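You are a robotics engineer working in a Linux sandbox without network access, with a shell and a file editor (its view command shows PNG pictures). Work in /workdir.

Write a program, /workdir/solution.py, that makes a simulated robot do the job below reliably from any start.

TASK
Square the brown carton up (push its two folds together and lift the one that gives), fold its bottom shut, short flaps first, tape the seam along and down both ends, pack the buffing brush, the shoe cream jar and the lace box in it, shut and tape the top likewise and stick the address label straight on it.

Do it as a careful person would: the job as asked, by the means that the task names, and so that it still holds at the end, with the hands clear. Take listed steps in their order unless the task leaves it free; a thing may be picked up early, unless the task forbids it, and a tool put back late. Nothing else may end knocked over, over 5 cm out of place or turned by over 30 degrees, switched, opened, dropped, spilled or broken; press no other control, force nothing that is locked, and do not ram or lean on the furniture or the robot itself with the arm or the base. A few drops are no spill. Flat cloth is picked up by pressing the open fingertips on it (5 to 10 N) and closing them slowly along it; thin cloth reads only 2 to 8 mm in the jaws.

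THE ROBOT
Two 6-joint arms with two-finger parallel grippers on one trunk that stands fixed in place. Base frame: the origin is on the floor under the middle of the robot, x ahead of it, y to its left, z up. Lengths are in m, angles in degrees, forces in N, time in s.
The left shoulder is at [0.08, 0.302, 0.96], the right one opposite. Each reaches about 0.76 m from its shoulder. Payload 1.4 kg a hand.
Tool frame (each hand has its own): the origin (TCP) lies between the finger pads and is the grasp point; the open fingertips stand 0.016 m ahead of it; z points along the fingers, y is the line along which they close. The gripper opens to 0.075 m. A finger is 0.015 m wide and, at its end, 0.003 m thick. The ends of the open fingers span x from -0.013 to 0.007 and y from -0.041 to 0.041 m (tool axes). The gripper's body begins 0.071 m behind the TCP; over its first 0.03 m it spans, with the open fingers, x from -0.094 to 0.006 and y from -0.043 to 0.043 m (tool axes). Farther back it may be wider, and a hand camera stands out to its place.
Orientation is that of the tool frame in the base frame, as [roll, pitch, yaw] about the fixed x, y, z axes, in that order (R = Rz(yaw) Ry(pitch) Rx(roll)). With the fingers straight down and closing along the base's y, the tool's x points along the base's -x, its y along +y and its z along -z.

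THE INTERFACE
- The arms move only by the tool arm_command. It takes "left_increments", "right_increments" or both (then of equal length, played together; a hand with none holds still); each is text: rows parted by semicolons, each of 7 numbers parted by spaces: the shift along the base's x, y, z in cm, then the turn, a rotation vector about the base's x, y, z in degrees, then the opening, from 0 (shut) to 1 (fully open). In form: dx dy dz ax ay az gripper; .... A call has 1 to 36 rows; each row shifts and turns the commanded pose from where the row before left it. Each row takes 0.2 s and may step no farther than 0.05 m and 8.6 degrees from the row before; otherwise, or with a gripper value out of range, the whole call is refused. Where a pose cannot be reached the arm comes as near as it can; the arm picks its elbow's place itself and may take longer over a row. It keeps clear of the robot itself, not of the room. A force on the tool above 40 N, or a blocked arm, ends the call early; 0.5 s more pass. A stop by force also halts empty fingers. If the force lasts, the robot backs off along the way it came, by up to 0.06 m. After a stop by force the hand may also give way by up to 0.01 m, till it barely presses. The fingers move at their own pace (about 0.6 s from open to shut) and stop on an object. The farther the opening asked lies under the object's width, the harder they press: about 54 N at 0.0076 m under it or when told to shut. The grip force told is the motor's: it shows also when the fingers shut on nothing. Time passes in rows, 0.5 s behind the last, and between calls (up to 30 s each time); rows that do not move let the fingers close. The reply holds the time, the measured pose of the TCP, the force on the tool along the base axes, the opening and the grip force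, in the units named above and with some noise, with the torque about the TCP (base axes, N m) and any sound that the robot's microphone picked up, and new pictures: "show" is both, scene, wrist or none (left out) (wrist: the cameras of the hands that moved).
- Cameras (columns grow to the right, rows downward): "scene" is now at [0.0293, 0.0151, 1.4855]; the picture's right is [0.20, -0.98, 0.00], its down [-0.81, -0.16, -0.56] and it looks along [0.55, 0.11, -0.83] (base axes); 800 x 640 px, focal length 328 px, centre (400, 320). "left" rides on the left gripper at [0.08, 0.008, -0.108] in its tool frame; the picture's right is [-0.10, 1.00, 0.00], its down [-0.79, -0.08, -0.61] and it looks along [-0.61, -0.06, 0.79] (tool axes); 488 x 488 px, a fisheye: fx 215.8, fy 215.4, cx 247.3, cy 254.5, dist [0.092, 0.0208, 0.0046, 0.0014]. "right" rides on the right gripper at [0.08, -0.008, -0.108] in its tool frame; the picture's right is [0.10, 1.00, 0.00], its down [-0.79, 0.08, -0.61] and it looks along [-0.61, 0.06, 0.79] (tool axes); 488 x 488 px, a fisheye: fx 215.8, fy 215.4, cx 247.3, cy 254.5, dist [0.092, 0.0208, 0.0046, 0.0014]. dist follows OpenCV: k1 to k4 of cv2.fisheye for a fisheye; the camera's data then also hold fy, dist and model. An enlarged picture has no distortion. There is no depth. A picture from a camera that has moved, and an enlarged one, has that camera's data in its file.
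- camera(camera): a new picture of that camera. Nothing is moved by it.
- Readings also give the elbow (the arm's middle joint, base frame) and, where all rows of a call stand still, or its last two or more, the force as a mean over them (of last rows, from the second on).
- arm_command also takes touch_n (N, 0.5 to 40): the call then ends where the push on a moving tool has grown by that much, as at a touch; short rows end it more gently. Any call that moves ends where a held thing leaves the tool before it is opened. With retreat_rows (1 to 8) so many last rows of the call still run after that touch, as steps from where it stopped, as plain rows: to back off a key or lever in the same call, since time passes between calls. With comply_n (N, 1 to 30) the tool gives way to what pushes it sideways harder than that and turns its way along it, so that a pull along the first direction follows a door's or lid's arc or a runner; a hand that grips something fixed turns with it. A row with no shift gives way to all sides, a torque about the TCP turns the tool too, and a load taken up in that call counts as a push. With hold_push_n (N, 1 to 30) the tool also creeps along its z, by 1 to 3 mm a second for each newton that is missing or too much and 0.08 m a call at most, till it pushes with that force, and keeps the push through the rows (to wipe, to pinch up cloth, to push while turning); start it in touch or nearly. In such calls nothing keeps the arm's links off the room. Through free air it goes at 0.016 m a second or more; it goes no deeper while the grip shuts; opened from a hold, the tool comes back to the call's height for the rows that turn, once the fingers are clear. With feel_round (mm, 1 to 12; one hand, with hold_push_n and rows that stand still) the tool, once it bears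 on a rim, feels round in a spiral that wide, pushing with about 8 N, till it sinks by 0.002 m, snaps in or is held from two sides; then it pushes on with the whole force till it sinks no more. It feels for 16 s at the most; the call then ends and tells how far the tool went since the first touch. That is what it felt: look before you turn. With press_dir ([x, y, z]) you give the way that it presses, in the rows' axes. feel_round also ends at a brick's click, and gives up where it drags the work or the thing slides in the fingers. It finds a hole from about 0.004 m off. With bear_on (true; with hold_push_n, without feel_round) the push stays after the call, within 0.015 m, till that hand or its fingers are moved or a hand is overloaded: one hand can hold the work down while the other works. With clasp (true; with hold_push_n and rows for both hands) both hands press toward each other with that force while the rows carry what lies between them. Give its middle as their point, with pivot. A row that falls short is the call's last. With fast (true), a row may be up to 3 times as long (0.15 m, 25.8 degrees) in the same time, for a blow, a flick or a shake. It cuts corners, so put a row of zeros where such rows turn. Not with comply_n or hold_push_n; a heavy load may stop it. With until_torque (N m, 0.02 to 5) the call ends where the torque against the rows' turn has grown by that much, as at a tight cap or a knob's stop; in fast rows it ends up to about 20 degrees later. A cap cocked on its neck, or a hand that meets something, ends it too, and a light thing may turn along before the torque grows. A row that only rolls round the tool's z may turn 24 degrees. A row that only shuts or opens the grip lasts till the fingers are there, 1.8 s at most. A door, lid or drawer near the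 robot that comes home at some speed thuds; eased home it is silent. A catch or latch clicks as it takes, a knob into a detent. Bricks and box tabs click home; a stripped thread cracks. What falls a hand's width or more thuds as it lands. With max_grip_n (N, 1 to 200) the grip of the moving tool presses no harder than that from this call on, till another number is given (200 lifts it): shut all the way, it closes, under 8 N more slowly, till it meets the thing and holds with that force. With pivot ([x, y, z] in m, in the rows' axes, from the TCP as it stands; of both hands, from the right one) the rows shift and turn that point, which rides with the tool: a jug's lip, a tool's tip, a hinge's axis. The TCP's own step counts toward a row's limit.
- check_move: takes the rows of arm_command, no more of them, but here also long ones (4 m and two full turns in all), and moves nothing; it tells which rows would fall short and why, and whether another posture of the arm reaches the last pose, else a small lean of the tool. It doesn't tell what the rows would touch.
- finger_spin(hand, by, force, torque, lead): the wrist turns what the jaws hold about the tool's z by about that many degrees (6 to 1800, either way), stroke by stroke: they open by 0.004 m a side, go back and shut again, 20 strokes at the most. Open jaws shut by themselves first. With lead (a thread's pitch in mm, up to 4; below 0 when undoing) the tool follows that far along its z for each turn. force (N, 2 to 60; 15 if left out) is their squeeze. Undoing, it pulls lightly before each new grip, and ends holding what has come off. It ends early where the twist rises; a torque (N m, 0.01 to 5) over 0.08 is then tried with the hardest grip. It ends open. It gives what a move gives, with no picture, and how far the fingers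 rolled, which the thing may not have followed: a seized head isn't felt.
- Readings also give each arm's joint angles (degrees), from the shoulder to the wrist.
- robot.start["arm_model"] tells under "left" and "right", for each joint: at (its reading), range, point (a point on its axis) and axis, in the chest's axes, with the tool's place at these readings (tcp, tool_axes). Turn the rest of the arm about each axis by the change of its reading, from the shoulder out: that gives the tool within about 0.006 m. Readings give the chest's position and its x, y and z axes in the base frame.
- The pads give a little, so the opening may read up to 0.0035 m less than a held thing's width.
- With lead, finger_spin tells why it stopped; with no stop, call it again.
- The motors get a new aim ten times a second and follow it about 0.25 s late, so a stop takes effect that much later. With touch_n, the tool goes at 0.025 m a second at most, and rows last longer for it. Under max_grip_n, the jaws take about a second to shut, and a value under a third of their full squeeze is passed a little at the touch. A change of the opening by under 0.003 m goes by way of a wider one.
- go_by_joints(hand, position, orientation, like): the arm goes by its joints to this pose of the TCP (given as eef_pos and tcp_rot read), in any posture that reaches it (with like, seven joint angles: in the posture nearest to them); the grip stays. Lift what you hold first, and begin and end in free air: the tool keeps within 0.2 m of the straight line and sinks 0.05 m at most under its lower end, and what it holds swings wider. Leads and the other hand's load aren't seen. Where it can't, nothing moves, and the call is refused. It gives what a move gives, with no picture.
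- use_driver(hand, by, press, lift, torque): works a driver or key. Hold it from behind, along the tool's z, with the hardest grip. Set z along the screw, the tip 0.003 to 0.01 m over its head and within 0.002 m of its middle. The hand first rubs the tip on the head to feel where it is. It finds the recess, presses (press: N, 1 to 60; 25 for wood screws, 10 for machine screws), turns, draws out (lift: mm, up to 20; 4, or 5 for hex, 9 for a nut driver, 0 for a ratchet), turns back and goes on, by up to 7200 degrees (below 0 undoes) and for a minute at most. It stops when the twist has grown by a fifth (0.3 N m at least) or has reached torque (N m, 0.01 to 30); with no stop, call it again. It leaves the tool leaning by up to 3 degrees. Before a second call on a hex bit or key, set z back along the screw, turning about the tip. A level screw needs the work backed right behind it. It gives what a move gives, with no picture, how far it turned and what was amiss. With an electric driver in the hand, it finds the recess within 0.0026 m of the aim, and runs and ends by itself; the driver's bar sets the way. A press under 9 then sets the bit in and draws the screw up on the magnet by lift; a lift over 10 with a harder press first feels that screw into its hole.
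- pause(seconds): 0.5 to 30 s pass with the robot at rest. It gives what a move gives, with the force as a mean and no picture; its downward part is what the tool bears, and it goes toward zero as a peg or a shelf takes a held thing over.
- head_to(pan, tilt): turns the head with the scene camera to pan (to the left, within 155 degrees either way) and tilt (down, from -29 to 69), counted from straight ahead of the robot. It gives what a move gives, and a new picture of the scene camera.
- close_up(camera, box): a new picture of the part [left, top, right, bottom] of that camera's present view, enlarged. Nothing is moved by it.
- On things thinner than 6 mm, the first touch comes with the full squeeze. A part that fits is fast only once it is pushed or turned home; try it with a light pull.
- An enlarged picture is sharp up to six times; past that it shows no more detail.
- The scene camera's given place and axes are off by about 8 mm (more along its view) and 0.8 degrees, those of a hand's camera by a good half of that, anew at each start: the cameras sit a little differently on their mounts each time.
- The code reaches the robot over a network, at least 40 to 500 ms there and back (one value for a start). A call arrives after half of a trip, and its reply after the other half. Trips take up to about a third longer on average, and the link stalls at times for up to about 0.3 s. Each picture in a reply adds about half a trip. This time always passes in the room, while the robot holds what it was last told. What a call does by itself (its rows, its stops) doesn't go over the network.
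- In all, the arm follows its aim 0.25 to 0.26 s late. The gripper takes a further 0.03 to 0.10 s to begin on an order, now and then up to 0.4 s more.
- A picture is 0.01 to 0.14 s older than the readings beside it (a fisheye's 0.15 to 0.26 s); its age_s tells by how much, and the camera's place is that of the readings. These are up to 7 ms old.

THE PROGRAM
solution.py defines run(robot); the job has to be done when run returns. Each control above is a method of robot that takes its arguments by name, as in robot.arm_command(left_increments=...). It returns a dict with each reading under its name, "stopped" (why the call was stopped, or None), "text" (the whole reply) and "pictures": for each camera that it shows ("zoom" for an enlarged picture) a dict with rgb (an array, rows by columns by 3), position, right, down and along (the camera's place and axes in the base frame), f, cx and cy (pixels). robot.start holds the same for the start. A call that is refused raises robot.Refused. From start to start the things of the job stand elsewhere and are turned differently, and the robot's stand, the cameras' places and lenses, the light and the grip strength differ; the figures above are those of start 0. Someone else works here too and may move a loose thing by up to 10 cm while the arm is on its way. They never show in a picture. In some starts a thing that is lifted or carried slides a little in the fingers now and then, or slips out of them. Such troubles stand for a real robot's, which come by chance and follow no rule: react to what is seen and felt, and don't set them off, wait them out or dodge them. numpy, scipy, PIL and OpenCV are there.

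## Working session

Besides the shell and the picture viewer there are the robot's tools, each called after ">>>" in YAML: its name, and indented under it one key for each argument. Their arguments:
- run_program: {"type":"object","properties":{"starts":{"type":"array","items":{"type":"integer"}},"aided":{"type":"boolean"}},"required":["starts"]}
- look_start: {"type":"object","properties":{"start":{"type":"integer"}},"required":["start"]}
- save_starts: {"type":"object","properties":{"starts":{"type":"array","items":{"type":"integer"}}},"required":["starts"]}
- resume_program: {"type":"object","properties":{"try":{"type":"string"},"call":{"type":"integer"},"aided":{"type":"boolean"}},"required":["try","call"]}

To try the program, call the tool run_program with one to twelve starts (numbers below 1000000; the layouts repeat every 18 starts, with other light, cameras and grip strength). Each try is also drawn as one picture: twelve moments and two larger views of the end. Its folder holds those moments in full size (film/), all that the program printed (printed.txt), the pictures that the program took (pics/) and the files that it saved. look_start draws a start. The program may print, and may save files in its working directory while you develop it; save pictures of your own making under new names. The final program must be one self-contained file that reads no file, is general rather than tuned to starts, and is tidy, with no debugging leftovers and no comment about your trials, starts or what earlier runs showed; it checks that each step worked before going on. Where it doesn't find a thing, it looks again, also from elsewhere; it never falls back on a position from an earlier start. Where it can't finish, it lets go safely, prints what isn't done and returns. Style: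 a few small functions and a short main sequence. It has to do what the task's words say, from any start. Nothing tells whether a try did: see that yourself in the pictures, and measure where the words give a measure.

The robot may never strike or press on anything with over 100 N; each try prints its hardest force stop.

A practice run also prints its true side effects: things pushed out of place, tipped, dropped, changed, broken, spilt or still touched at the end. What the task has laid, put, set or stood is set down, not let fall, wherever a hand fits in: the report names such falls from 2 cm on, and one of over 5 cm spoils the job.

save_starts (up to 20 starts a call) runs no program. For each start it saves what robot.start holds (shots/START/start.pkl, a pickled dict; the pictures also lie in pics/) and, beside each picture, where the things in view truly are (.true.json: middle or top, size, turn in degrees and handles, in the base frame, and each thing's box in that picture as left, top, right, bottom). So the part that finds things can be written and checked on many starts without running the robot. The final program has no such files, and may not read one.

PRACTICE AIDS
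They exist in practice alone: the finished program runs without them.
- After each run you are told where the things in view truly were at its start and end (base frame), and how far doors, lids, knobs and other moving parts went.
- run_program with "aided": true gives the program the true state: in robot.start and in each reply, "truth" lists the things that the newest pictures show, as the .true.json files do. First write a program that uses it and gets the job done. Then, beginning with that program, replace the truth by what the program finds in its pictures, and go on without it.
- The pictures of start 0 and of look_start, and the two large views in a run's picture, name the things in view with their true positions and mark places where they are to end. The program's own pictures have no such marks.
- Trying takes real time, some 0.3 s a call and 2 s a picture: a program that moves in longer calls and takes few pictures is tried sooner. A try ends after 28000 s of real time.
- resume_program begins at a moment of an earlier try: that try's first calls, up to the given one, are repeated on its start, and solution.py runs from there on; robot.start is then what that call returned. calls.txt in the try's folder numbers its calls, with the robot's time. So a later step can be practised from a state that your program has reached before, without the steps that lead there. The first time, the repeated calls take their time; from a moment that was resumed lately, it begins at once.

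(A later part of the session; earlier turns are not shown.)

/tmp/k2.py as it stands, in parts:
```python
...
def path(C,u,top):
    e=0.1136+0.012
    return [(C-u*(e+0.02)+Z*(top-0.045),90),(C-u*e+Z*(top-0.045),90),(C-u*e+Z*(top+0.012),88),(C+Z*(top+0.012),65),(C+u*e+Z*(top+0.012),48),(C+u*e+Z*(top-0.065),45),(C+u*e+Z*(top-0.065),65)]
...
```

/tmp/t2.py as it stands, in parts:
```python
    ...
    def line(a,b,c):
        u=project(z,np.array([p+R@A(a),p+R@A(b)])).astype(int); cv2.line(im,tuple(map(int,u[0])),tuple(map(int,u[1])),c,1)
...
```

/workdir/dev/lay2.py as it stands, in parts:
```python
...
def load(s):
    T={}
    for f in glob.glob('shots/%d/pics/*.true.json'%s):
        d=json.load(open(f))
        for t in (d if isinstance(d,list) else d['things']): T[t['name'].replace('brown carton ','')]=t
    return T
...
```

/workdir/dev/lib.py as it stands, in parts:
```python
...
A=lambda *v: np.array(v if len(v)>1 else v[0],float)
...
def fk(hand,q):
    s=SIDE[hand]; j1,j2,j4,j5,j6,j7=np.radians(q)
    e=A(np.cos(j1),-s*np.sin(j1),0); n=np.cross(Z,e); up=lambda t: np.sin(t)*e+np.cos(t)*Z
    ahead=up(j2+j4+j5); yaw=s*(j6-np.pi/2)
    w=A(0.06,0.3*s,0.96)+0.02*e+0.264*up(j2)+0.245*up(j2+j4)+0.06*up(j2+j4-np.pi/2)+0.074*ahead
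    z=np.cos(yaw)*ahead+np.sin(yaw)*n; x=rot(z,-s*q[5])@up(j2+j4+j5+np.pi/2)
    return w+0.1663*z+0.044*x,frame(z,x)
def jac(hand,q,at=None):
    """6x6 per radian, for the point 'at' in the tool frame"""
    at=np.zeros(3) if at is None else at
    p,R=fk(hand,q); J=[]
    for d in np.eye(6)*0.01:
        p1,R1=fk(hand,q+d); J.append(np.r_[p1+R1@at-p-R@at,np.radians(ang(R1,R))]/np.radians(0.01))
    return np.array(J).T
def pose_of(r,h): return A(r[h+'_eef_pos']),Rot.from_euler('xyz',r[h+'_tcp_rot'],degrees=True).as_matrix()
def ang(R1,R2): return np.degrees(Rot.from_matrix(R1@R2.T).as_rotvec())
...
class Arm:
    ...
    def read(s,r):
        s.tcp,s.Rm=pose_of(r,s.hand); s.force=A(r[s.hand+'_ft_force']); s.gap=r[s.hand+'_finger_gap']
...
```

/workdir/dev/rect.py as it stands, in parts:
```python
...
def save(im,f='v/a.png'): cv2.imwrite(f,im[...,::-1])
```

>>> run_program:
  starts: [14,4,8,21]
  aided: true

```text
start 14: the program ran to its end; ended at 153 s after 110 calls; force stops 0; side effects: none; picture: runs/041_start14/film.png
truly, at the start (base frame, m): buffing brush middle [0.392, 0.166, 0.757], turned -3.0 degrees; brown carton inside top [0.372, -0.023, 0.818], turned -85.0 degrees; shoe cream jar middle [0.402, -0.534, 0.76], turned -166.0 degrees; lace box middle [0.396, 0.291, 0.752], turned 132.0 degrees; address label middle [0.518, 0.237, 0.815], turned -98.0 degrees; brown carton back bottom flap middle [0.341, -0.176, 0.751], turned to 0.0 degrees (shut 90.0, open 0.0); brown carton front bottom flap middle [0.328, -0.027, 0.742], turned to 0.0 degrees (shut 90.0, open 0.0); brown carton left bottom flap middle [0.329, 0.009, 0.748], turned to 0.0 degrees (shut 90.0, open 0.0); brown carton back wall middle [0.429,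 -0.169, 0.751], turned to 178.0 degrees (shut 90.0, open 0.0); brown carton left wall middle [0.413, 0.016, 0.748], turned to 2.0 degrees (shut 90.0, open 0.0); brown carton back top flap middle [0.518, -0.161, 0.751], turned to 0.0 degrees (shut 90.0, open 0.0); brown carton front top flap middle [0.505, -0.012, 0.742], turned to 0.0 degrees (shut 90.0, open 0.0); brown carton left top flap middle [0.498, 0.023, 0.748], turned to 0.0 degrees (shut 90.0, open 0.0); label feeder middle [0.543, 0.233, 0.777], turned -98.0 degrees; red tape gun middle [0.556, -0.381, 0.769], turned 8.0 degrees; leaflet middle [0.736, -0.05, 0.873], turned -89.0 degrees
truly, at the end (base frame, m): brown carton middle [0.416, -0.019, 0.742], turned -85.0 degrees; buffing brush middle [0.392, 0.166, 0.757], turned -3.0 degrees; brown carton inside top [0.372, -0.023, 0.818], turned -85.0 degrees; shoe cream jar middle [0.402, -0.534, 0.76], turned -166.0 degrees; lace box middle [0.396, 0.291, 0.752], turned 132.0 degrees; address label middle [0.518, 0.237, 0.815], turned -98.0 degrees; brown carton back bottom flap middle [0.341, -0.176, 0.751], turned to 0.0 degrees (shut 90.0, open 0.0); brown carton back wall middle [0.429, -0.169, 0.751], turned to 178.0 degrees (shut 90.0, open 0.0); label feeder middle [0.543, 0.233, 0.777], turned -98.0 degrees; red tape gun middle [0.556, -0.381, 0.769], turned 8.0 degrees; brown carton back top flap middle [0.518, -0.161, 0.751], turned to 0.0 degrees (shut 90.0, open 0.0); brown carton front bottom flap middle [0.328, -0.027, 0.742], turned to 0.0 degrees (shut 90.0, open 0.0); brown carton left bottom flap middle [0.329, 0.009, 0.748], turned to 0.0 degrees (shut 90.0, open 0.0); brown carton left wall middle [0.413, 0.016, 0.748], turned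 to 2.0 degrees (shut 90.0, open 0.0); brown carton left top flap middle [0.498, 0.023, 0.748], turned to 0.0 degrees (shut 90.0, open 0.0); brown carton front top flap middle [0.505, -0.012, 0.742], turned to 0.0 degrees (shut 90.0, open 0.0)
truly, parts that move: brown carton back bottom flap turns from 90 (shut) to 0 (open) degrees: 0 at the start, 0 to 0 on the way, 0 at the end; brown carton front bottom flap turns from 90 (shut) to 0 (open) degrees: 0 at the start, 0 to 0 on the way, 0 at the end; brown carton left bottom flap turns from 90 (shut) to 0 (open) degrees: 0 at the start, 0 to 0 on the way, 0 at the end; brown carton back wall turns from 90 (shut) to 0 (open) degrees: 178 at the start, 178 to 178 on the way, 178 at the end; brown carton left wall turns from 90 (shut) to 0 (open) degrees: 2 at the start, 2 to 2 on the way, 2 at the end; brown carton back top flap turns from 90 (shut) to 0 (open) degrees: 0 at the start, 0 to 0 on the way, 0 at the end; brown carton front top flap turns from 90 (shut) to 0 (open) degrees: 0 at the start, 0 to 0 on the way, 0 at the end; brown carton left top flap turns from 90 (shut) to 0 (open) degrees: 0 at the start, 0 to 0 on the way, 0 at the end
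55 ['stopped', 'text', 'taken', 'truth', 'pictures']

start 4: the program crashed; ended at 3 s after 2 calls; force stops 0; side effects: none; picture: runs/041_start4/film.png
truly, at the start (base frame, m): brown carton middle [0.387, 0.11, 0.742], turned -90.0 degrees; buffing brush middle [0.293, 0.289, 0.757], turned -177.0 degrees; brown carton inside top [0.342, 0.11, 0.818], turned -90.0 degrees; shoe cream jar middle [0.416, -0.402, 0.76], turned 123.0 degrees; lace box middle [0.308, 0.471, 0.752], turned 125.0 degrees; address label middle [0.482, 0.335, 0.815], turned -90.0 degrees; brown carton back bottom flap middle [0.298, -0.04, 0.751], turned to 0.0 degrees (shut 90.0, open 0.0); label feeder middle [0.508, 0.335, 0.777], turned -90.0 degrees; brown carton back wall middle [0.387, -0.04, 0.751], turned to 178.0 degrees (shut 90.0, open 0.0); brown carton front bottom flap middle [0.298, 0.11, 0.742], turned to 0.0 degrees (shut 90.0, open 0.0); brown carton left bottom flap middle [0.302, 0.145, 0.748], turned to 0.0 degrees (shut 90.0, open 0.0); brown carton left wall middle [0.387, 0.145, 0.748], turned to 2.0 degrees (shut 90.0, open 0.0); brown carton back top flap middle [0.476, -0.04, 0.751], turned to 0.0 degrees (shut 90.0, open 0.0); brown carton left top flap middle [0.472, 0.145, 0.748], turned to 0.0 degrees (shut 90.0, open 0.0); brown carton front top flap middle [0.476, 0.11, 0.742], turned to 0.0 degrees (shut 90.0, open 0.0); red tape gun middle [0.411, -0.251, 0.769], turned 10.0 degrees
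truly, at the end (base frame, m): brown carton middle [0.387, 0.11, 0.742], turned -90.0 degrees; buffing brush middle [0.293, 0.289, 0.757], turned -177.0 degrees; brown carton inside top [0.342, 0.11, 0.818], turned -90.0 degrees; shoe cream jar middle [0.416, -0.402, 0.76], turned 123.0 degrees; lace box middle [0.308, 0.471, 0.752], turned 125.0 degrees; address label middle [0.482, 0.335, 0.815], turned -90.0 degrees; red tape gun middle [0.411, -0.251, 0.769], turned 10.0 degrees; label feeder middle [0.508, 0.335, 0.777], turned -90.0 degrees; brown carton left bottom flap middle [0.302, 0.145, 0.748], turned to 0.0 degrees (shut 90.0, open 0.0); brown carton left wall middle [0.387, 0.145, 0.748], turned to 2.0 degrees (shut 90.0, open 0.0); brown carton front bottom flap middle [0.298, 0.11, 0.742], turned to 0.0 degrees (shut 90.0, open 0.0); brown carton left top flap middle [0.472, 0.145, 0.748], turned to 0.0 degrees (shut 90.0, open 0.0); brown carton right bottom flap middle [0.302, -0.075, 0.744], turned to -0.0 degrees (shut 90.0, open 0.0); brown carton right wall middle [0.387, -0.075, 0.744], turned to 2.0 degrees (shut 90.0, open 0.0); brown carton front top flap middle [0.476, 0.11, 0.742], turned to 0.0 degrees (shut 90.0, open 0.0); brown carton back bottom flap middle [0.298, -0.04, 0.751], turned to 0.0 degrees (shut 90.0, open 0.0)
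truly, parts that move: brown carton back bottom flap turns from 90 (shut) to 0 (open) degrees: 0 at the start, 0 to 0 on the way, 0 at the end; brown carton back wall turns from 90 (shut) to 0 (open) degrees: 178 at the start, 178 to 178 on the way, 178 at the end; brown carton front bottom flap turns from 90 (shut) to 0 (open) degrees: 0 at the start, 0 to 0 on the way, 0 at the end; brown carton left bottom flap turns from 90 (shut) to 0 (open) degrees: 0 at the start, 0 to 0 on the way, 0 at the end; brown carton left wall turns from 90 (shut) to 0 (open) degrees: 2 at the start, 2 to 2 on the way, 2 at the end; brown carton back top flap turns from 90 (shut) to 0 (open) degrees: 0 at the start, 0 to 0 on the way, 0 at the end; brown carton left top flap turns from 90 (shut) to 0 (open) degrees: 0 at the start, 0 to 0 on the way, 0 at the end; brown carton front top flap turns from 90 (shut) to 0 (open) degrees: 0 at the start, 0 to 0 on the way, 0 at the end
Traceback (most recent call last):
  File "solution.py", line 187, in run
    b=Bot(robot); rng=np.random.default_rng(1); park(b); pic=b.cam(); leaf=A(b.truth['leaflet']['centre']); out=[]
                                                                             ~~~~~~~^^^^^^^^^^^
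KeyError: 'leaflet'

start 8: the program crashed; ended at 3 s after 2 calls; force stops 0; side effects: none; picture: runs/041_start8/film.png
truly, at the start (base frame, m): buffing brush middle [0.358, 0.298, 0.757], turned 106.0 degrees; brown carton inside top [0.442, 0.11, 0.818], turned -90.0 degrees; shoe cream jar middle [0.493, -0.442, 0.76], turned 90.0 degrees; lace box middle [0.368, 0.456, 0.752], turned -25.0 degrees; address label middle [0.582, 0.335, 0.815], turned -90.0 degrees; brown carton back bottom flap middle [0.398, -0.04, 0.751], turned to 0.0 degrees (shut 90.0, open 0.0); brown carton left bottom flap middle [0.402, 0.145, 0.748], turned to 0.0 degrees (shut 90.0, open 0.0); brown carton back wall middle [0.487, -0.04, 0.751], turned to 178.0 degrees (shut 90.0, open 0.0); brown carton front bottom flap middle [0.398, 0.11, 0.742], turned to 0.0 degrees (shut 90.0, open 0.0); brown carton left wall middle [0.487, 0.145, 0.748], turned to 2.0 degrees (shut 90.0, open 0.0); label feeder middle [0.608, 0.335, 0.777], turned -90.0 degrees; brown carton left top flap middle [0.572, 0.145, 0.748], turned to 0.0 degrees (shut 90.0, open 0.0); brown carton back top flap middle [0.576, -0.04, 0.751], turned to 0.0 degrees (shut 90.0, open 0.0); red tape gun middle [0.511, -0.251, 0.769], turned 10.0 degrees; brown carton front top flap middle [0.576, 0.11, 0.742], turned to 0.0 degrees (shut 90.0, open 0.0)
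truly, at the end (base frame, m): buffing brush middle [0.358, 0.298, 0.757], turned 106.0 degrees; brown carton inside top [0.442, 0.11, 0.818], turned -90.0 degrees; shoe cream jar middle [0.493, -0.442, 0.76], turned 90.0 degrees; lace box middle [0.368, 0.456, 0.752], turned -25.0 degrees; address label middle [0.582, 0.335, 0.815], turned -90.0 degrees; brown carton left bottom flap middle [0.402, 0.145, 0.748], turned to 0.0 degrees (shut 90.0, open 0.0); red tape gun middle [0.511, -0.251, 0.769], turned 10.0 degrees; brown carton front bottom flap middle [0.398, 0.11, 0.742], turned to 0.0 degrees (shut 90.0, open 0.0); brown carton left wall middle [0.487, 0.145, 0.748], turned to 2.0 degrees (shut 90.0, open 0.0); brown carton right bottom flap middle [0.402, -0.075, 0.744], turned to -0.0 degrees (shut 90.0, open 0.0); label feeder middle [0.608, 0.335, 0.777], turned -90.0 degrees; brown carton back bottom flap middle [0.398, -0.04, 0.751], turned to 0.0 degrees (shut 90.0, open 0.0); brown carton left top flap middle [0.572, 0.145, 0.748], turned to 0.0 degrees (shut 90.0, open 0.0); brown carton back wall middle [0.487, -0.04, 0.751], turned to 178.0 degrees (shut 90.0, open 0.0); brown carton front top flap middle [0.576, 0.11, 0.742], turned to 0.0 degrees (shut 90.0, open 0.0)
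truly, parts that move: brown carton back bottom flap turns from 90 (shut) to 0 (open) degrees: 0 at the start, 0 to 0 on the way, 0 at the end; brown carton left bottom flap turns from 90 (shut) to 0 (open) degrees: 0 at the start, 0 to 0 on the way, 0 at the end; brown carton back wall turns from 90 (shut) to 0 (open) degrees: 178 at the start, 178 to 178 on the way, 178 at the end; brown carton front bottom flap turns from 90 (shut) to 0 (open) degrees: 0 at the start, 0 to 0 on the way, 0 at the end; brown carton left wall turns from 90 (shut) to 0 (open) degrees: 2 at the start, 2 to 2 on the way, 2 at the end; brown carton left top flap turns from 90 (shut) to 0 (open) degrees: 0 at the start, 0 to 0 on the way, 0 at the end; brown carton back top flap turns from 90 (shut) to 0 (open) degrees: 0 at the start, 0 to 0 on the way, 0 at the end; brown carton front top flap turns from 90 (shut) to 0 (open) degrees: 0 at the start, 0 to 0 on the way, 0 at the end
Traceback (most recent call last):
  File "solution.py", line 187, in run
    b=Bot(robot); rng=np.random.default_rng(1); park(b); pic=b.cam(); leaf=A(b.truth['leaflet']['centre']); out=[]
                                                                             ~~~~~~~^^^^^^^^^^^
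KeyError: 'leaflet'

start 21: the program crashed; ended at 2 s after 2 calls; force stops 0; side effects: none; picture: runs/041_start21/film.png
truly, at the start (base frame, m): buffing brush middle [0.427, 0.299, 0.757], turned -14.0 degrees; brown carton inside top [0.431, 0.074, 0.818], turned -109.0 degrees; shoe cream jar middle [0.549, -0.392, 0.76], turned -154.0 degrees; lace box middle [0.481, 0.459, 0.752], turned 92.0 degrees; address label middle [0.567, 0.34, 0.815], turned -97.0 degrees; brown carton back bottom flap middle [0.341, -0.054, 0.751], turned to 0.0 degrees (shut 90.0, open 0.0); brown carton right bottom flap middle [0.334, -0.088, 0.744], turned to -0.0 degrees (shut 90.0, open 0.0); brown carton back wall middle [0.425, -0.082, 0.751], turned to 178.0 degrees (shut 90.0, open 0.0); brown carton front bottom flap middle [0.389, 0.088, 0.742], turned to 0.0 degrees (shut 90.0, open 0.0); brown carton back top flap middle [0.51, -0.111, 0.751], turned to 0.0 degrees (shut 90.0, open 0.0); brown carton left bottom flap middle [0.404, 0.12, 0.748], turned to 0.0 degrees (shut 90.0, open 0.0); brown carton left wall middle [0.484, 0.093, 0.748], turned to 2.0 degrees (shut 90.0, open 0.0); brown carton front top flap middle [0.557, 0.032, 0.742], turned to 0.0 degrees (shut 90.0, open 0.0); red tape gun middle [0.545, -0.228, 0.769], turned 6.0 degrees; brown carton left top flap middle [0.565, 0.066, 0.748], turned to 0.0 degrees (shut 90.0, open 0.0)
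truly, at the end (base frame, m): buffing brush middle [0.427, 0.299, 0.757], turned -14.0 degrees; brown carton inside top [0.431, 0.074, 0.818], turned -109.0 degrees; shoe cream jar middle [0.549, -0.392, 0.76], turned -154.0 degrees; lace box middle [0.481, 0.459, 0.752], turned 92.0 degrees; address label middle [0.567, 0.34, 0.815], turned -97.0 degrees; brown carton left bottom flap middle [0.404, 0.12, 0.748], turned to 0.0 degrees (shut 90.0, open 0.0); brown carton right wall middle [0.414, -0.116, 0.744], turned to 2.0 degrees (shut 90.0, open 0.0); brown carton right bottom flap middle [0.334, -0.088, 0.744], turned to -0.0 degrees (shut 90.0, open 0.0); brown carton front bottom flap middle [0.389, 0.088, 0.742], turned to 0.0 degrees (shut 90.0, open 0.0); red tape gun middle [0.545, -0.228, 0.769], turned 6.0 degrees; label feeder middle [0.593, 0.337, 0.777], turned -97.0 degrees; brown carton back wall middle [0.425, -0.082, 0.751], turned to 178.0 degrees (shut 90.0, open 0.0); brown carton back bottom flap middle [0.341, -0.054, 0.751], turned to 0.0 degrees (shut 90.0, open 0.0); brown carton back top flap middle [0.51, -0.111, 0.751], turned to 0.0 degrees (shut 90.0, open 0.0); brown carton left wall middle [0.484, 0.093, 0.748], turned to 2.0 degrees (shut 90.0, open 0.0); brown carton left top flap middle [0.565, 0.066, 0.748], turned to 0.0 degrees (shut 90.0, open 0.0)
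truly, parts that move: brown carton back bottom flap turns from 90 (shut) to 0 (open) degrees: 0 at the start, 0 to 0 on the way, 0 at the end; brown carton right bottom flap turns from 90 (shut) to 0 (open) degrees: -0 at the start, -0 to -0 on the way, -0 at the end; brown carton back wall turns from 90 (shut) to 0 (open) degrees: 178 at the start, 178 to 178 on the way, 178 at the end; brown carton front bottom flap turns from 90 (shut) to 0 (open) degrees: 0 at the start, 0 to 0 on the way, 0 at the end; brown carton back top flap turns from 90 (shut) to 0 (open) degrees: 0 at the start, 0 to 0 on the way, 0 at the end; brown carton left bottom flap turns from 90 (shut) to 0 (open) degrees: 0 at the start, 0 to 0 on the way, 0 at the end; brown carton left wall turns from 90 (shut) to 0 (open) degrees: 2 at the start, 2 to 2 on the way, 2 at the end; brown carton front top flap turns from 90 (shut) to 0 (open) degrees: 0 at the start, 0 to 0 on the way, 0 at the end
Traceback (most recent call last):
  File "solution.py", line 187, in run
    b=Bot(robot); rng=np.random.default_rng(1); park(b); pic=b.cam(); leaf=A(b.truth['leaflet']['centre']); out=[]
                                                                             ~~~~~~~^^^^^^^^^^^
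KeyError: 'leaflet'
```

```bash
cd /workdir; nproc; python3 - <<'E'
import pickle,numpy as np,cv2
d=pickle.load(open('runs/041_start14/cal.pkl','rb')); V=d['views']
print({k:(v if k!='rgb' else v.shape) for k,v in V[5]['pic'].items()}); print(V[5]['r']); print(d['model']['left'])
ims=[cv2.resize(v['pic']['rgb'],(244,244),interpolation=cv2.INTER_AREA) for v in V[3:]][::2][:24]
cv2.imwrite('v/a.png',np.vstack([np.hstack(ims[i:i+6]) for i in range(0,24,6)])[...,::-1])
E
```

```text
2
{'position': array([0.329 , 0.0156, 0.9947]), 'right': array([ 0.3395,  0.9372, -0.0808]), 'down': array([ 0.4274, -0.0772,  0.9008]), 'along': array([ 0.8379, -0.3403, -0.4268]), 'f': 215.8, 'cx': 247.3, 'cy': 254.5, 'fy': 215.4, 'dist': array([0.092 , 0.0208, 0.0046, 0.0014]), 'model': 'fisheye', 'age_s': 0.201, 'rgb': (488, 488, 3)}
{'stopped': None, 't': 10.2, 'left_eef_pos': [0.44, -0.029, 0.935], 'left_tcp_rot': [-172.1, 26.0, 168.7], 'left_ft_force': [-5.3, 4.0, -0.5], 'left_wrist_torque': [0.08, -0.03, 0.01], 'left_finger_gap': 0.075, 'left_grip_force': 0.0, 'left_joint angles': [40.4, 36.6, 0.0, 67.9, 48.8, 95.3, 26.0], 'left_elbow': [0.195, 0.185, 1.1718], 'right_eef_pos': [0.2987, -0.3337, 0.9706], 'right_tcp_rot': [-179.6, 0.4, 179.7], 'right_ft_force': [0.9, -0.3, -1.0], 'right_wrist_torque': [-0.01, -0.06, -0.04], 'right_finger_gap': 0.075, 'right_grip_force': 0.0, 'right_joint angles': [-6.6, 2.4, 0.0, 104.2, 73.0, 90.3, -6.3], 'right_elbow': [0.091, -0.304, 1.224], "left joints allow a turn about the tool's z of": [150.0, -90.0], 'chest position': [0.0002, -0.0, 0.96], 'chest axes': [[1.0, 0.0, 0.0], [0.0, 1.0, 0.0], [0.0, 0.0, 1.0]], 'head pan, tilt': [-10.2, 60.8], 'taken': ''}
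{'at': [39.66, 7.87, 0.0, 88.38, 83.35, 90.44, 39.5], 'range': [[-148.0, 173.0], [-88.0, 118.0], [0.0, 0.0], [2.0, 175.0], [-88.0, 88.0], [2.0, 178.0], [-118.0, 118.0]], 'point': [[0.06, 0.3, -0.0409], [0.0754, 0.2872, 0.0], [0.0754, 0.2872, 0.0], [0.1032, 0.2641, 0.2615], [0.2957, 0.1045, 0.2945], [0.3265, 0.079, 0.2207], [0.2965, 0.1043, 0.1852]], 'axis': [[0.0, 0.0, -1.0], [0.6382, 0.7698, 0.0], [0.0, 0.0, 0.0], [0.6382, 0.7698, 0.0], [0.6382, 0.7698, 0.0], [0.7698, -0.6382, 0.0069], [-0.0103, -0.0016, 0.9999]], 'slides': [False, False, False, False, False, False, False], 'tcp': [0.2538, 0.1046, 0.0537], 'tool_axes': [[-0.9999, 0.0029, -0.0102], [0.0029, 1.0, 0.0016], [0.0103, 0.0016, -0.9999]]}
```

View /workdir/v/a.png

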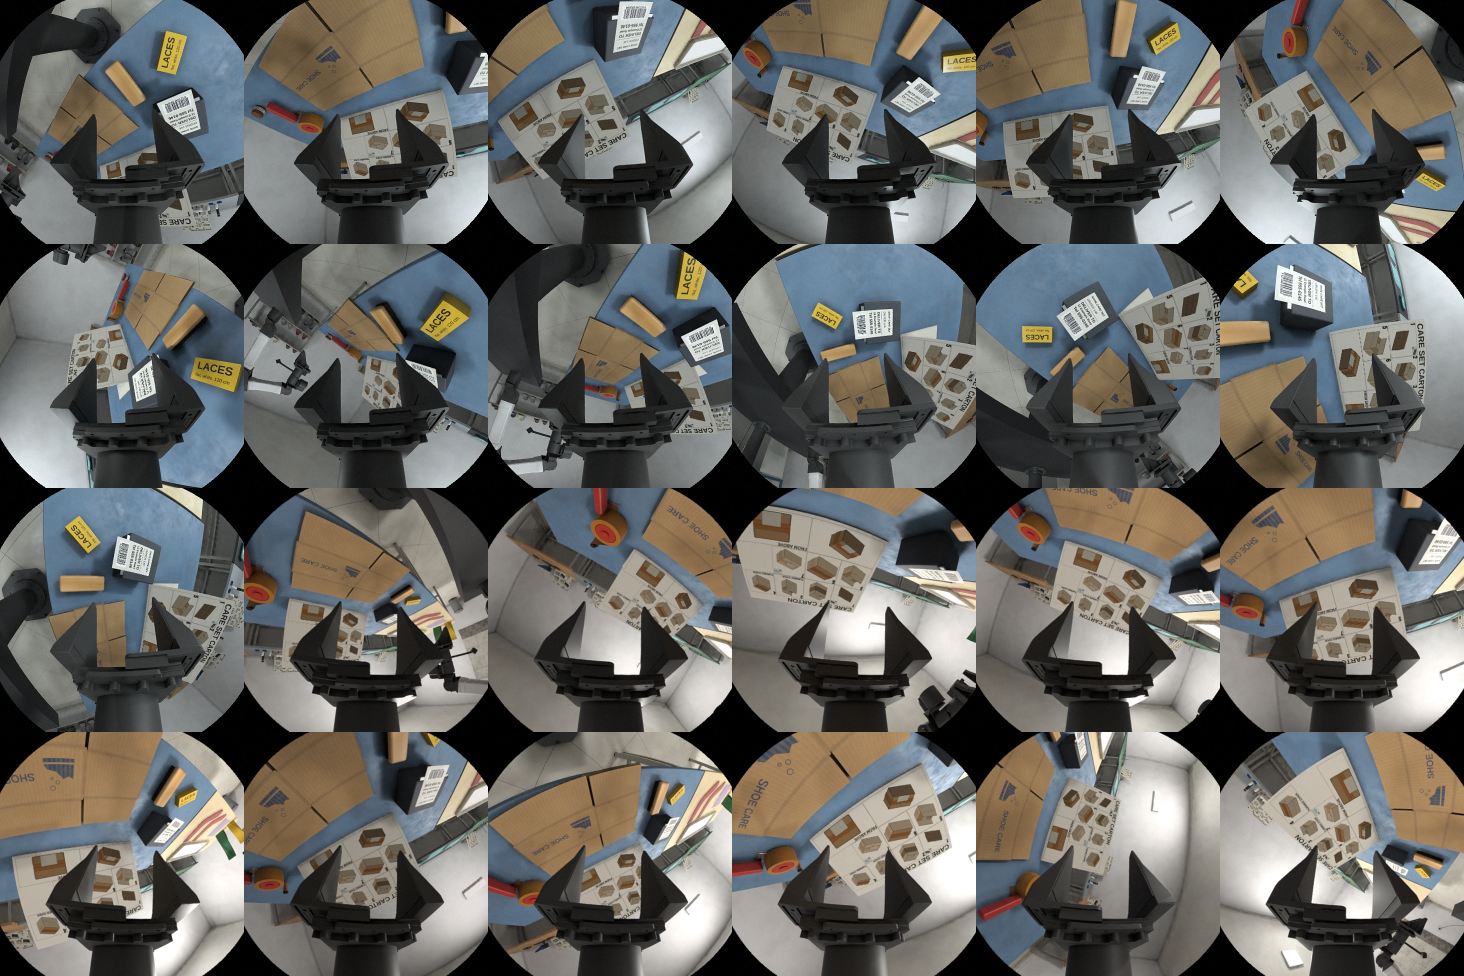

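```bash
cd /workdir; cat > dev/ba0.py <<'E'
import sys,pickle,time; sys.path.insert(0,'/workdir/dev')
from lib import *
def axes(pic): return np.column_stack([pic['right'],pic['down'],pic['along']])
def bearings(pic,uv):
    x=(uv[:,0]-pic['cx'])/pic['f']; y=(uv[:,1]-pic['cy'])/pic.get('fy',pic['f'])
    if 'dist' not in pic: b=np.c_[x,y,np.ones(len(x))]; return b/np.linalg.norm(b,axis=1)[:,None]
    r=np.hypot(x,y)+1e-9; t=np.linspace(0,1.4,400); k=pic['dist']; t=np.interp(r,t*(1+k[0]*t**2+k[1]*t**4+k[2]*t**6+k[3]*t**8),t)
    return np.c_[np.sin(t)*x/r,np.sin(t)*y/r,np.cos(t)]
def features(pic):
    g=cv2.cvtColor(pic['rgb'],cv2.COLOR_RGB2GRAY); mask=None
    if 'dist' in pic:
        mask=np.zeros_like(g); cv2.circle(mask,(247,254),262,255,-1); cv2.fillPoly(mask,[np.array([(170,205),(200,205),(205,345),(300,345),(300,205),(340,205),(430,300),(430,488),(70,488),(70,300)])],0)
    kp,d=cv2.SIFT_create(1500,contrastThreshold=0.015,enable_precise_upscale=True).detectAndCompute(g,mask)
    return bearings(pic,np.array([k.pt for k in kp])+0.5*OFF),np.sqrt(d/d.sum(1,keepdims=True))
OFF=0
def epi(p1,b1,p2,b2):
    t=p2-p1; n1,n2=np.cross(t,b1),np.cross(t,b2)
    return (n1*b2).sum(-1)/np.sqrt((n1**2).sum(-1)+(n2**2).sum(-1)+1e-12)
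def pairs(V):
    F=[features(v['pic']) for v in V]; out=[]
    for i in range(len(V)):
        for j in range(i):
            if V[i]['kind']==V[j]['kind']=='scene': continue
            S=F[i][1]@F[j][1].T; k=S.argmax(1); rows=np.arange(len(k)); best=S[rows,k]; mutual=S.argmax(0)[k]==rows
            S[rows,k]=0; ok=mutual&(1-best<0.64*(1-S.max(1)))
            b1,b2=F[i][0][ok],F[j][0][k[ok]]; P,Q=V[i]['pic'],V[j]['pic']
            near=abs(epi(P['position'],b1@axes(P).T,Q['position'],b2@axes(Q).T))<0.12; b1,b2=b1[near],b2[near]
            if len(b1)<15: continue
            E,inl=cv2.findEssentialMat(b1[:,:2]/b1[:,2:],b2[:,:2]/b2[:,2:],np.eye(3),cv2.RANSAC,0.999,0.006)
            if inl is None or inl.sum()<15: continue
            inl=inl.ravel()>0; out.append((i,j,b1[inl],b2[inl]))
    return out
if __name__=='__main__':
    for run in sys.argv[1:]:
        V=pickle.load(open('runs/%s/cal.pkl'%run,'rb'))['views']; t=time.time(); M=pairs(V); pickle.dump(M,open('/tmp/m_%s.pkl'%run,'wb'))
        n=np.zeros(len(V),int)
        for i,j,b1,_ in M: n[i]+=len(b1); n[j]+=len(b1)
        print(run,len(M),n,time.time()-t)
E
python3 dev/ba0.py 041_start14
cat > dev/ba1.py <<'E'
from ba0 import *
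from scipy.optimize import least_squares
import scipy.sparse as sp
def free(V,M):
    I=np.concatenate([[m[0]]*len(m[2]) for m in M]); J=np.concatenate([[m[1]]*len(m[2]) for m in M]); B1=np.vstack([m[2] for m in M]); B2=np.vstack([m[3] for m in M])
    idx=np.array([0 if v['kind']=='scene' else i for i,v in enumerate(V)]); P0=np.array([v['pic']['position'] for v in V]); R0=np.array([axes(v['pic']) for v in V])
    def poses(x): x=x.reshape(-1,6)[idx]; return P0+x[:,:3],Rot.from_rotvec(x[:,3:]).as_matrix()@R0
    def res(x): P,R=poses(x); return epi(P[I],np.einsum('nij,nj->ni',R[I],B1),P[J],np.einsum('nij,nj->ni',R[J],B2))
    x=np.zeros(6*len(V)); W=np.tile([1/0.02]*3+[1/0.08]*3,len(V))
    for s in(0.05,0.03,0.02,0.01,0.005,0.003,0.002,0.0015,0.0015,0.0015,0.0015,0.0015):
        r=res(x); w=1/s/np.sqrt(1+(r/s)**2); rows,cols,vals=[],[],[]; P,R=poses(x); b1,b2=np.einsum('nij,nj->ni',R[I],B1),np.einsum('nij,nj->ni',R[J],B2)
        for k in range(3):
            d=np.eye(3)[k]*1e-6
            for col,v in((idx[I]*6+k,epi(P[I]+d,b1,P[J],b2)),(idx[J]*6+k,epi(P[I],b1,P[J]+d,b2)),(idx[I]*6+3+k,epi(P[I],b1+np.cross(d,b1),P[J],b2)),(idx[J]*6+3+k,epi(P[I],b1,P[J],b2+np.cross(d,b2)))):
                rows.append(np.arange(len(r))); cols.append(col); vals.append((v-r)/1e-6*w)
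        Jm=sp.csr_matrix((np.concatenate(vals),(np.concatenate(rows),np.concatenate(cols))),shape=(len(r),len(x)))
        H=(Jm.T@Jm).toarray()+np.diag(W**2); x=x-np.linalg.solve(H,Jm.T@(r*w)+W**2*x)
    r=res(x); print('median',np.median(abs(r)),'inl',np.mean(abs(r)<0.004)); return poses(x)
if __name__=='__main__':
    for run in sys.argv[1:]:
        V=pickle.load(open('runs/%s/cal.pkl'%run,'rb'))['views']; M=pickle.load(open('/tmp/m_%s.pkl'%run,'rb')); P,R=free(V,M); pickle.dump((P,R),open('/tmp/p_%s.pkl'%run,'wb'))
        if len(sys.argv)==2:
          for v,p,r in list(zip(V,P,R))[::2]: print(v['kind'][0],np.delete(v['r'].get(v['kind']+'_joint angles',[0]*7),2).round(),((p-v['pic']['position'])*1e3).round(1),ang(r,axes(v['pic'])).round(1))
E
cd /workdir; PYTHONPATH=dev python3 dev/ba1.py 041_start14
```

```text
041_start14 1037 [1335 1664 1593  557 1675 1504 2318 2154 2452 2383 1353 1929 2546 1572 1325  958  305  337   50  419  345  931  620 1830 1224 1557 1937 1031  746 1317 2486 2238 2509
 2419 1503 3541 3064 2861 3498 1842 1052 3345 3107 2131 2734 2839 1630 3310 2229 3259 1020 1955 3204 1973  906] 13.7780601978302Traceback (most recent call last):
  File "/workdir/dev/ba1.py", line 1, in <module>
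    from ba0 import *
  File "/workdir/dev/ba0.py", line 2, in <module>
    from lib import *
  File "/workdir/dev/lib.py", line 1, in <module>
    import numpy as np, cv2
ModuleNotFoundError: No module named 'cv2'
```

```bash
cd /workdir; echo $PYTHONPATH; python3 dev/ba1.py 041_start14
```

```text
median 0.0007069478438461026 inl 0.9536483075271809
s [0 0 0 0 0 0] [-12.1   0.4  14.8] [-3.   0.7  2.9]
s [0 0 0 0 0 0] [-12.1   0.4  14.8] [-3.   0.7  2.9]
l [ 42.  18.  84.  55. 101.  11.] [9.7 7.9 2.9] [ 3.2  1.6 -3. ]
l [ 47.  45.  44.  77. 112.   1.] [13.7  6.   7.7] [ 3.6  2.5 -2.9]
l [ 48.  15. 101.  21. 127.  17.] [ 5.3 10.6  5.1] [ 5.9  2.1 -0.7]
l [38. 14. 88. 59. 98. 69.] [ 0.3 14.1 -4.5] [ 2.7  1.5 -3.2]
l [ 37.  12. 107.  16. 118.  66.] [-0.8 15.7 -9.4] [ 5.4  2.4 -1.1]
l [ 2. 34. 84. 30. 24. 46.] [  0.4  -0.5 -19.7] [ 0.5 -2.2  1. ]
l [ -1.  19. 103.  64.  52. -30.] [ -0.8  -2.8 -11.5] [-1.2 -0.6 -2.5]
l [  1.  25. 110.  69.  29. -51.] [  2.9 -11.   -9.5] [-1.8 -2.5 -1.1]
l [  7.  16.  80.  65.  84. -68.] [-0.9 -3.3 -7.3] [ 1.3  2.6 -3.3]
l [  3.  25.  73.  71.  71. -87.] [-3.8 -5.9 -9. ] [ 0.7  1.5 -3.3]
l [ 39.  20. 120.  -3. 146. -48.] [ 4.  -8.3  8.5] [5.7 5.1 0.6]
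l [ 50.  47.  74.  28. 144. -40.] [11.6 -7.2 11.4] [ 6.1  3.9 -0.2]
l [-16.  -0. 137.  27.  41.  35.] [ -9.6  -4.5 -18. ] [ 0.9 -0.7 -1.4]
r [ 14. -16. 128.  31.  89. -16.] [ 5.4 -1.9  9.2] [ 0.2 -1.9  1.5]
r [ 39.  13. 126.   7. 146. -25.] [ 3.3 -6.3  4.3] [ 1.  -2.2  2. ]
r [ 24.  11. 118.  18. 123.  19.] [ 2.7 -4.5  5.3] [ 0.5 -2.4  1.7]
r [ 41.  22.  94.  27. 124.  20.] [-3.4  1.   0.8] [ 0.8 -1.6  1.7]
r [35. 38. 49. 68. 97. 50.] [-6.2  3.7 -3. ] [-0.1 -1.3  0.8]
r [40. 41. 76. 30. 89. 37.] [-7.4 -0.8 -4.4] [-0.1 -0.7  1.1]
r [ 39.  21.  89.  43. 103.  56.] [-6.  -0.2 -1.4] [ 0.3 -1.2  0.8]
r [ 10.  -3. 131.  -4.  79.  23.] [ 2.1 -2.8 10.2] [ 0.1 -1.6  2. ]
r [ 36.  34.  89.  25.  80. 102.] [-11.9  -0.1  -3.8] [-0.4 -0.7  0.8]
r [ 4. 44. 69. 57. 46.  1.] [0.6 0.3 3.9] [-1.1 -0.9  0.7]
r [ 34.  -1. 122.  35. 124. -62.] [-0.3 -0.3  4.2] [ 0.9 -2.1  1.1]
r [ 53.  43.  93.  20. 159. -68.] [-5.2 -5.7 -4.1] [ 1.2 -1.5  1.9]
r [-18.  26. 120.  -1.  18. -24.] [ 8.  -5.  15.7] [-1.1 -1.   2.2]
```

```bash
cd /workdir; cat > dev/ba2.py <<'E'
from ba0 import *
from scipy.optimize import least_squares
def load(run):
    V=pickle.load(open('runs/%s/cal.pkl'%run,'rb'))['views']; P,R=pickle.load(open('/tmp/p_%s.pkl'%run,'rb')); M=pickle.load(open('/tmp/m_%s.pkl'%run,'rb'))
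    n=np.zeros(len(V),int)
    for i,j,b1,_ in M: n[i]+=len(b1); n[j]+=len(b1)
    D=[]
    for v,p,r,c in zip(V,P,R,n):
        h=v['kind']
        if h=='scene' or c<400: continue
        tcp,Rt=pose_of(v['r'],h); q=np.delete(v['r'][h+'_joint angles'],2); pf,Rf=fk(h,q)
        D.append(dict(h=h,q=q,p=p,R=r,mp=Rf.T@(v['pic']['position']-pf),mR=Rf.T@axes(v['pic']),tau=torque(h,q)))
    return V,P,R,D
def torque(h,q):
    t=-9.8*0.8*jac(h,q,A(-0.044,0,-0.12))[2]; j2,j4=np.radians(q[1:3])
    e=9.8*(1.0*0.13+0.4*0.245)*np.sin(j2+j4); t[2]+=e; t[1]+=e+9.8*(1.2*0.14+1.4*0.264)*np.sin(j2); t[3]+=9.8*0.3*0.06*np.sin(j2+j4+np.radians(q[3]))
    return t
def fit(D,flex,back):
    def unpack(x): return x[:7],dict(left=x[7:19],right=x[19:31]),x[31:37],x[37:43]
    def errs(x,joint=False):
        g,arm,c,bl=unpack(x); G=Rot.from_rotvec(g[3:6]).as_matrix(); out=[]
        for d in D:
            a=arm[d['h']]; q=d['q']+a[:6]+flex*c*d['tau']+back*bl*np.tanh(d['tau']/0.05); p,R=fk(d['h'],q)
            pc=p+R@(d['mp']+a[6:9]); Rc=R@Rot.from_rotvec(a[9:12]).as_matrix()@d['mR']
            o=A(0.4,0,0.9); e=np.r_[o+g[:3]+(1+g[6])*G@(d['p']-o)-pc,np.radians(ang(G@d['R'],Rc))]
            out.append(np.degrees(np.linalg.solve(jac(d['h'],q,d['mp']),e)) if joint else np.r_[e[:3]*1e3,np.degrees(e[3:])*5])
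        return np.array(out)
    W=np.r_[[0.1]*7,np.tile([1/3]*6+[1/0.004]*3+[1/0.008]*3,2),[0.3]*12]
    s=least_squares(lambda x:np.r_[errs(x).ravel(),W*x],np.zeros(43),loss='soft_l1',f_scale=2,x_scale=1/np.maximum(W,1)); x=s.x; e=errs(x)
    g,arm,c,bl=unpack(x); print('flex',flex,'back',back,'rms mm',e[:,:3].std(0).round(1),'deg',(e[:,3:].std(0)/5).round(2),'scale',g[6].round(4))
    for h in arm: print('  ',h,arm[h][:6].round(2),(arm[h][6:9]*1e3).round(1),np.degrees(arm[h][9:]).round(2))
    print('   c',c.round(2),'bl',bl.round(2)); return errs(x,True),x
if __name__=='__main__':
    V,P,R,D=load(sys.argv[1]); fit(D,0,0); fit(D,1,0); E,x=fit(D,1,1)
    print('joint rms',E.std(0).round(2))
    import PIL.Image,PIL.ImageDraw
    im=PIL.Image.new('RGB',(1500,500),'white'); dr=PIL.ImageDraw.Draw(im)
    for j in range(6):
        for row,xs in enumerate((np.array([d['tau'][j] for d in D]),np.array([d['q'][j] for d in D]))):
            dr.rectangle((250*j,250*row,250*j+249,250*row+249),outline='black'); dr.line((250*j,250*row+125,250*j+249,250*row+125),fill='gray'); dr.text((250*j+3,250*row+3),'%.2f..%.2f'%(xs.min(),xs.max()),fill='black')
            for d,xx,e in zip(D,xs,E[:,j]):
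                if row==0: e=e+x[31+j]*d['tau'][j]+x[37+j]*np.tanh(d['tau'][j]/0.05)-np.mean([x[31+j]*k['tau'][j]+x[37+j]*np.tanh(k['tau'][j]/0.05) for k in D])
                u=250*j+10+230*(xx-xs.min())/(np.ptp(xs)+1e-9); v=250*row+125-e*60; dr.ellipse((u-2,v-2,u+2,v+2),fill='red' if d['h']=='left' else 'blue')
    im.save('v/a.png')
E
python3 dev/ba2.py 041_start14
```

```text
flex 0 back 0 rms mm [0.9 0.9 0.6] deg [0.26 0.16 0.17] scale 0.002
   left [-2.16  0.58  0.17  2.95  1.22 -5.99] [-6.4  0.9  1.9] [0.24 0.06 0.07]
   right [ 2.12  0.65 -0.41 -2.04 -0.67  1.6 ] [-1.8 -1.7  5.9] [ 0.04 -0.2   0.06]
   c [0. 0. 0. 0. 0. 0.] bl [0. 0. 0. 0. 0. 0.]
flex 1 back 0 rms mm [0.8 0.8 0.6] deg [0.18 0.11 0.17] scale 0.0023
   left [-2.12  0.2   0.11  2.82  1.23 -5.84] [-6.3  1.   1.9] [0.32 0.09 0.07]
   right [ 2.15  0.26 -0.47 -2.23 -0.65  1.68] [-1.7 -1.7  5.9] [-0.02 -0.13  0.06]
   c [-0.    0.05  0.04  0.63  1.32  0.  ] bl [0. 0. 0. 0. 0. 0.]
flex 1 back 1 rms mm [0.8 0.8 0.5] deg [0.17 0.11 0.18] scale 0.0022
   left [-2.11  0.02  0.29  2.65  1.23 -5.8 ] [-6.3  1.   1.9] [0.31 0.08 0.07]
   right [ 2.16  0.11 -0.33 -2.39 -0.65  1.68] [-1.7 -1.7  5.8] [-0.01 -0.14  0.06]
   c [-0.    0.05  0.03  0.48  0.95  0.  ] bl [ 0.    0.16 -0.05  0.23  0.07  0.  ]
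joint rms [0.15 0.18 0.29 0.3  0.19 0.26]
```

View /workdir/v/a.png

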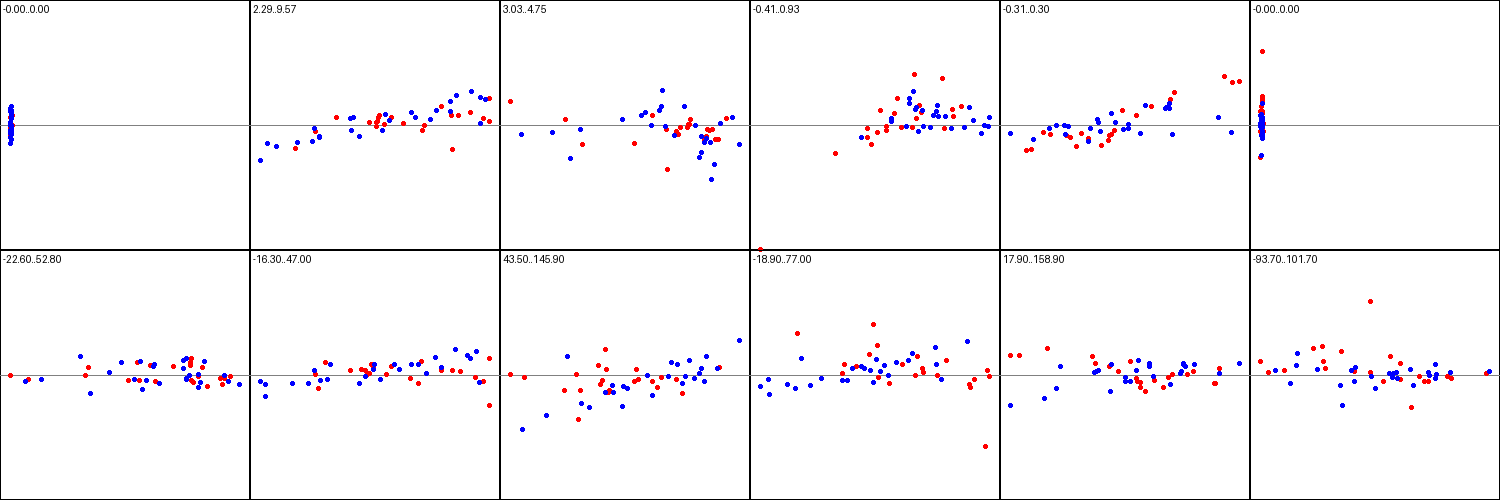

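```bash
cd /workdir; cat > dev/cal.py <<'E'
from scipy.optimize import least_squares
def axes(pic): return np.column_stack([pic['right'],pic['down'],pic['along']])
def bearings(pic,uv):
    x=(uv[...,0]+0.5-pic['cx'])/pic['f']; y=(uv[...,1]+0.5-pic['cy'])/pic.get('fy',pic['f']); r=np.hypot(x,y)+1e-9; t=np.arctan(r)
    if 'dist' in pic:
        t=np.linspace(0,1.4,400); t=np.interp(r,t*np.polyval([*pic['dist'][::-1],1],t*t),t)
    return np.stack([np.sin(t)*x/r,np.sin(t)*y/r,np.cos(t)],-1)
def features(pic):
    g=cv2.cvtColor(pic['rgb'],cv2.COLOR_RGB2GRAY); mask=None
    if 'dist' in pic:
        mask=cv2.circle(np.zeros_like(g),(247,254),262,255,-1); cv2.fillPoly(mask,[np.array([(170,205),(200,205),(205,345),(300,345),(300,205),(340,205),(430,300),(430,488),(70,488),(70,300)])],0)
    kp,d=cv2.SIFT_create(1500,contrastThreshold=0.015,enable_precise_upscale=True).detectAndCompute(g,mask)
    return bearings(pic,np.array([k.pt for k in kp])),np.sqrt(d/d.sum(1,keepdims=True))
def ray_miss(t,b1,b2):
    n1,n2=np.cross(t,b1),np.cross(t,b2)
    return (n1*b2).sum(-1)/np.sqrt((n1**2).sum(-1)+(n2**2).sum(-1)+1e-12)
def matches(views):
    F=[features(pic) for _,_,pic in views]; out=[]
    for i,(name,_,P) in enumerate(views):
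        for j,(_,_,Q) in enumerate(views[:i]):
            S=F[i][1]@F[j][1].T; k=S.argmax(1); rows=np.arange(len(k)); best=S[rows,k]; mutual=S.argmax(0)[k]==rows
            S[rows,k]=0; ok=mutual&(1-best<0.64*(1-S.max(1))); b1,b2=F[i][0][ok],F[j][0][k[ok]]
            near=abs(ray_miss(Q['position']-P['position'],b1@axes(P).T,b2@axes(Q).T))<0.2; b1,b2=b1[near],b2[near]
            if name=='scene' or len(b1)<12: continue
            _,good=cv2.findEssentialMat(b1[:,:2]/b1[:,2:],b2[:,:2]/b2[:,2:],np.eye(3),cv2.RANSAC,0.999,0.006)
            if good is not None and good.sum()>=12: out+=[(i,j,*u,*v) for u,v,g in zip(b1,b2,good) if g]
    return np.array(out)
def true_camera(cal,name,q,pic):
    x=cal[name]; p,R=A(pic['position']),axes(pic)
    if name!='scene':
        p0,R0=fk(name,q); p1,R1=fk(name,q+x[6:]); p,R=p1+R1@R0.T@(p-p0),R1@R0.T@R
    return p+R@x[:3],R@Rot.from_rotvec(x[3:6],degrees=True).as_matrix()
def solve_cal(views,M):
    I,J=M[:,:2].astype(int).T
    spread=np.r_[[0.008]*3,[0.8]*3,np.tile([0.004]*3+[0.4]*3+[2,1,1,3,3,4],2)]
    def named(x): return dict(zip(('scene','left','right'),np.split(x*spread,[6,18])))
    def miss(x):
        P,R=map(np.array,zip(*(true_camera(named(x),*v) for v in views)))
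        return ray_miss(P[J]-P[I],np.einsum('nij,nj->ni',R[I],M[:,2:5]),np.einsum('nij,nj->ni',R[J],M[:,5:]))
    x=np.zeros(30)
    for s in(0.05,0.015,0.005,0.0025):
        def cost(x): r=miss(x)/s; return np.r_[0.5*np.sign(r)*np.sqrt(np.log1p(r*r)),x]
        x=least_squares(cost,x,max_nfev=10,ftol=1e-4).x
    return named(x),abs(miss(x))
E
cat > /tmp/t3.py <<'E'
import sys,pickle,time; sys.path.insert(0,'/workdir/dev')
from lib import *
exec(open('/workdir/dev/cal.py').read())
d=pickle.load(open('runs/041_start14/cal.pkl','rb')); V=d['views']
views=[(v['kind'],np.delete(v['r'].get(v['kind']+'_joint angles',[0]*7),2),v['pic']) for v in V]
M=matches(views); t=time.time(); full,r=solve_cal(views,M); print(len(M),np.median(r),time.time()-t)
for k,x in full.items(): print(k,(x[:3]*1e3).round(1),x[3:].round(2).tolist())
pickle.dump(full,open('/tmp/cal14.pkl','wb'))
rng=np.random.default_rng(0); T=np.array([[0.4,0,0.74],[0.5,0.3,0.74],[0.4,-0.4,0.74],[0.45,0,0.92]])
def scene_err(c):
    p0,R0=true_camera(full,*views[0]); p,R=true_camera(c,*views[0]); ray=(T-p0)@R0@R.T; return p+ray*((T[:,2]-p[2])/ray[:,2])[:,None]-T
for n in(6,8,10):
  for rep in range(4):
    keep=[0,1,2]+sorted(3+rng.choice(26,n,False))+sorted(29+rng.choice(26,n,False)); idx=-np.ones(len(views),int); idx[keep]=range(len(keep))
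    m=M[(idx[M[:,0].astype(int)]>=0)&(idx[M[:,1].astype(int)]>=0)].copy(); m[:,:2]=idx[m[:,:2].astype(int)]
    c,r=solve_cal([views[k] for k in keep],m)
    e=np.array([fk(h,q+c[h][6:])[0]-fk(h,q+full[h][6:])[0] for h,q,_ in views[3:]])*1e3
    print(n,len(m),'tcp mean',e.mean(0).round(1),'max',abs(e).max(0).round(1),'scene',(abs(scene_err(c)).max(0)*1e3).round(1)[:2])
E
python3 /tmp/t3.py
```

```text
52005 0.0018412610122739892 14.026280879974365
scene [  1.9  -0.3 -13.8] [-0.83, -0.49, -2.97]
left [0.1 4.8 2.6] [0.13, -0.2, -0.05, -2.15, 0.99, 0.41, 2.62, 1.21, -6.0]
right [-6.2 -2.8  4.3] [-0.14, 0.72, -0.84, 2.11, 0.84, -0.13, -2.4, -0.74, 2.98]
6 3400 tcp mean [ 0.6 -0.8 -2.6] max [2.  1.6 4.2] scene [2.4 4. ]
6 2979 tcp mean [ 0.9 -2.9 -4.5] max [4.2 6.4 8.5] scene [2.8 9. ]
6 2789 tcp mean [-1.1 -1.5  4.2] max [3.7 3.8 6.9] scene [3.5 2. ]
6 3370 tcp mean [0.1 0.5 0.9] max [1.2 1.  2.4] scene [3.3 5.1]
8 5615 tcp mean [-0.2 -0.2 -2.5] max [2.3 1.2 4.2] scene [3.2 2.4]
8 7139 tcp mean [ 0.6 -0.9  1.2] max [2.2 2.9 2.7] scene [2.6 2.9]
8 6398 tcp mean [-1.  -0.9 -3.7] max [2.1 2.  6.3] scene [3.6 1.7]
8 5022 tcp mean [ 0.8 -2.2 -0.6] max [2.4 2.9 2.9] scene [1.4 5.5]
10 8463 tcp mean [-0.2  0.  -1.7] max [2.3 1.3 3. ] scene [2.2 2.1]
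10 8454 tcp mean [0.  0.6 1.5] max [1.6 1.8 2.9] scene [2.5 2.1]
10 8572 tcp mean [-0.1 -3.1 -2.8] max [1.8 4.6 4.4] scene [4.  5.9]
10 9340 tcp mean [-0.7  0.4 -3. ] max [2.8 1.6 4.3] scene [4.5 1. ]
```

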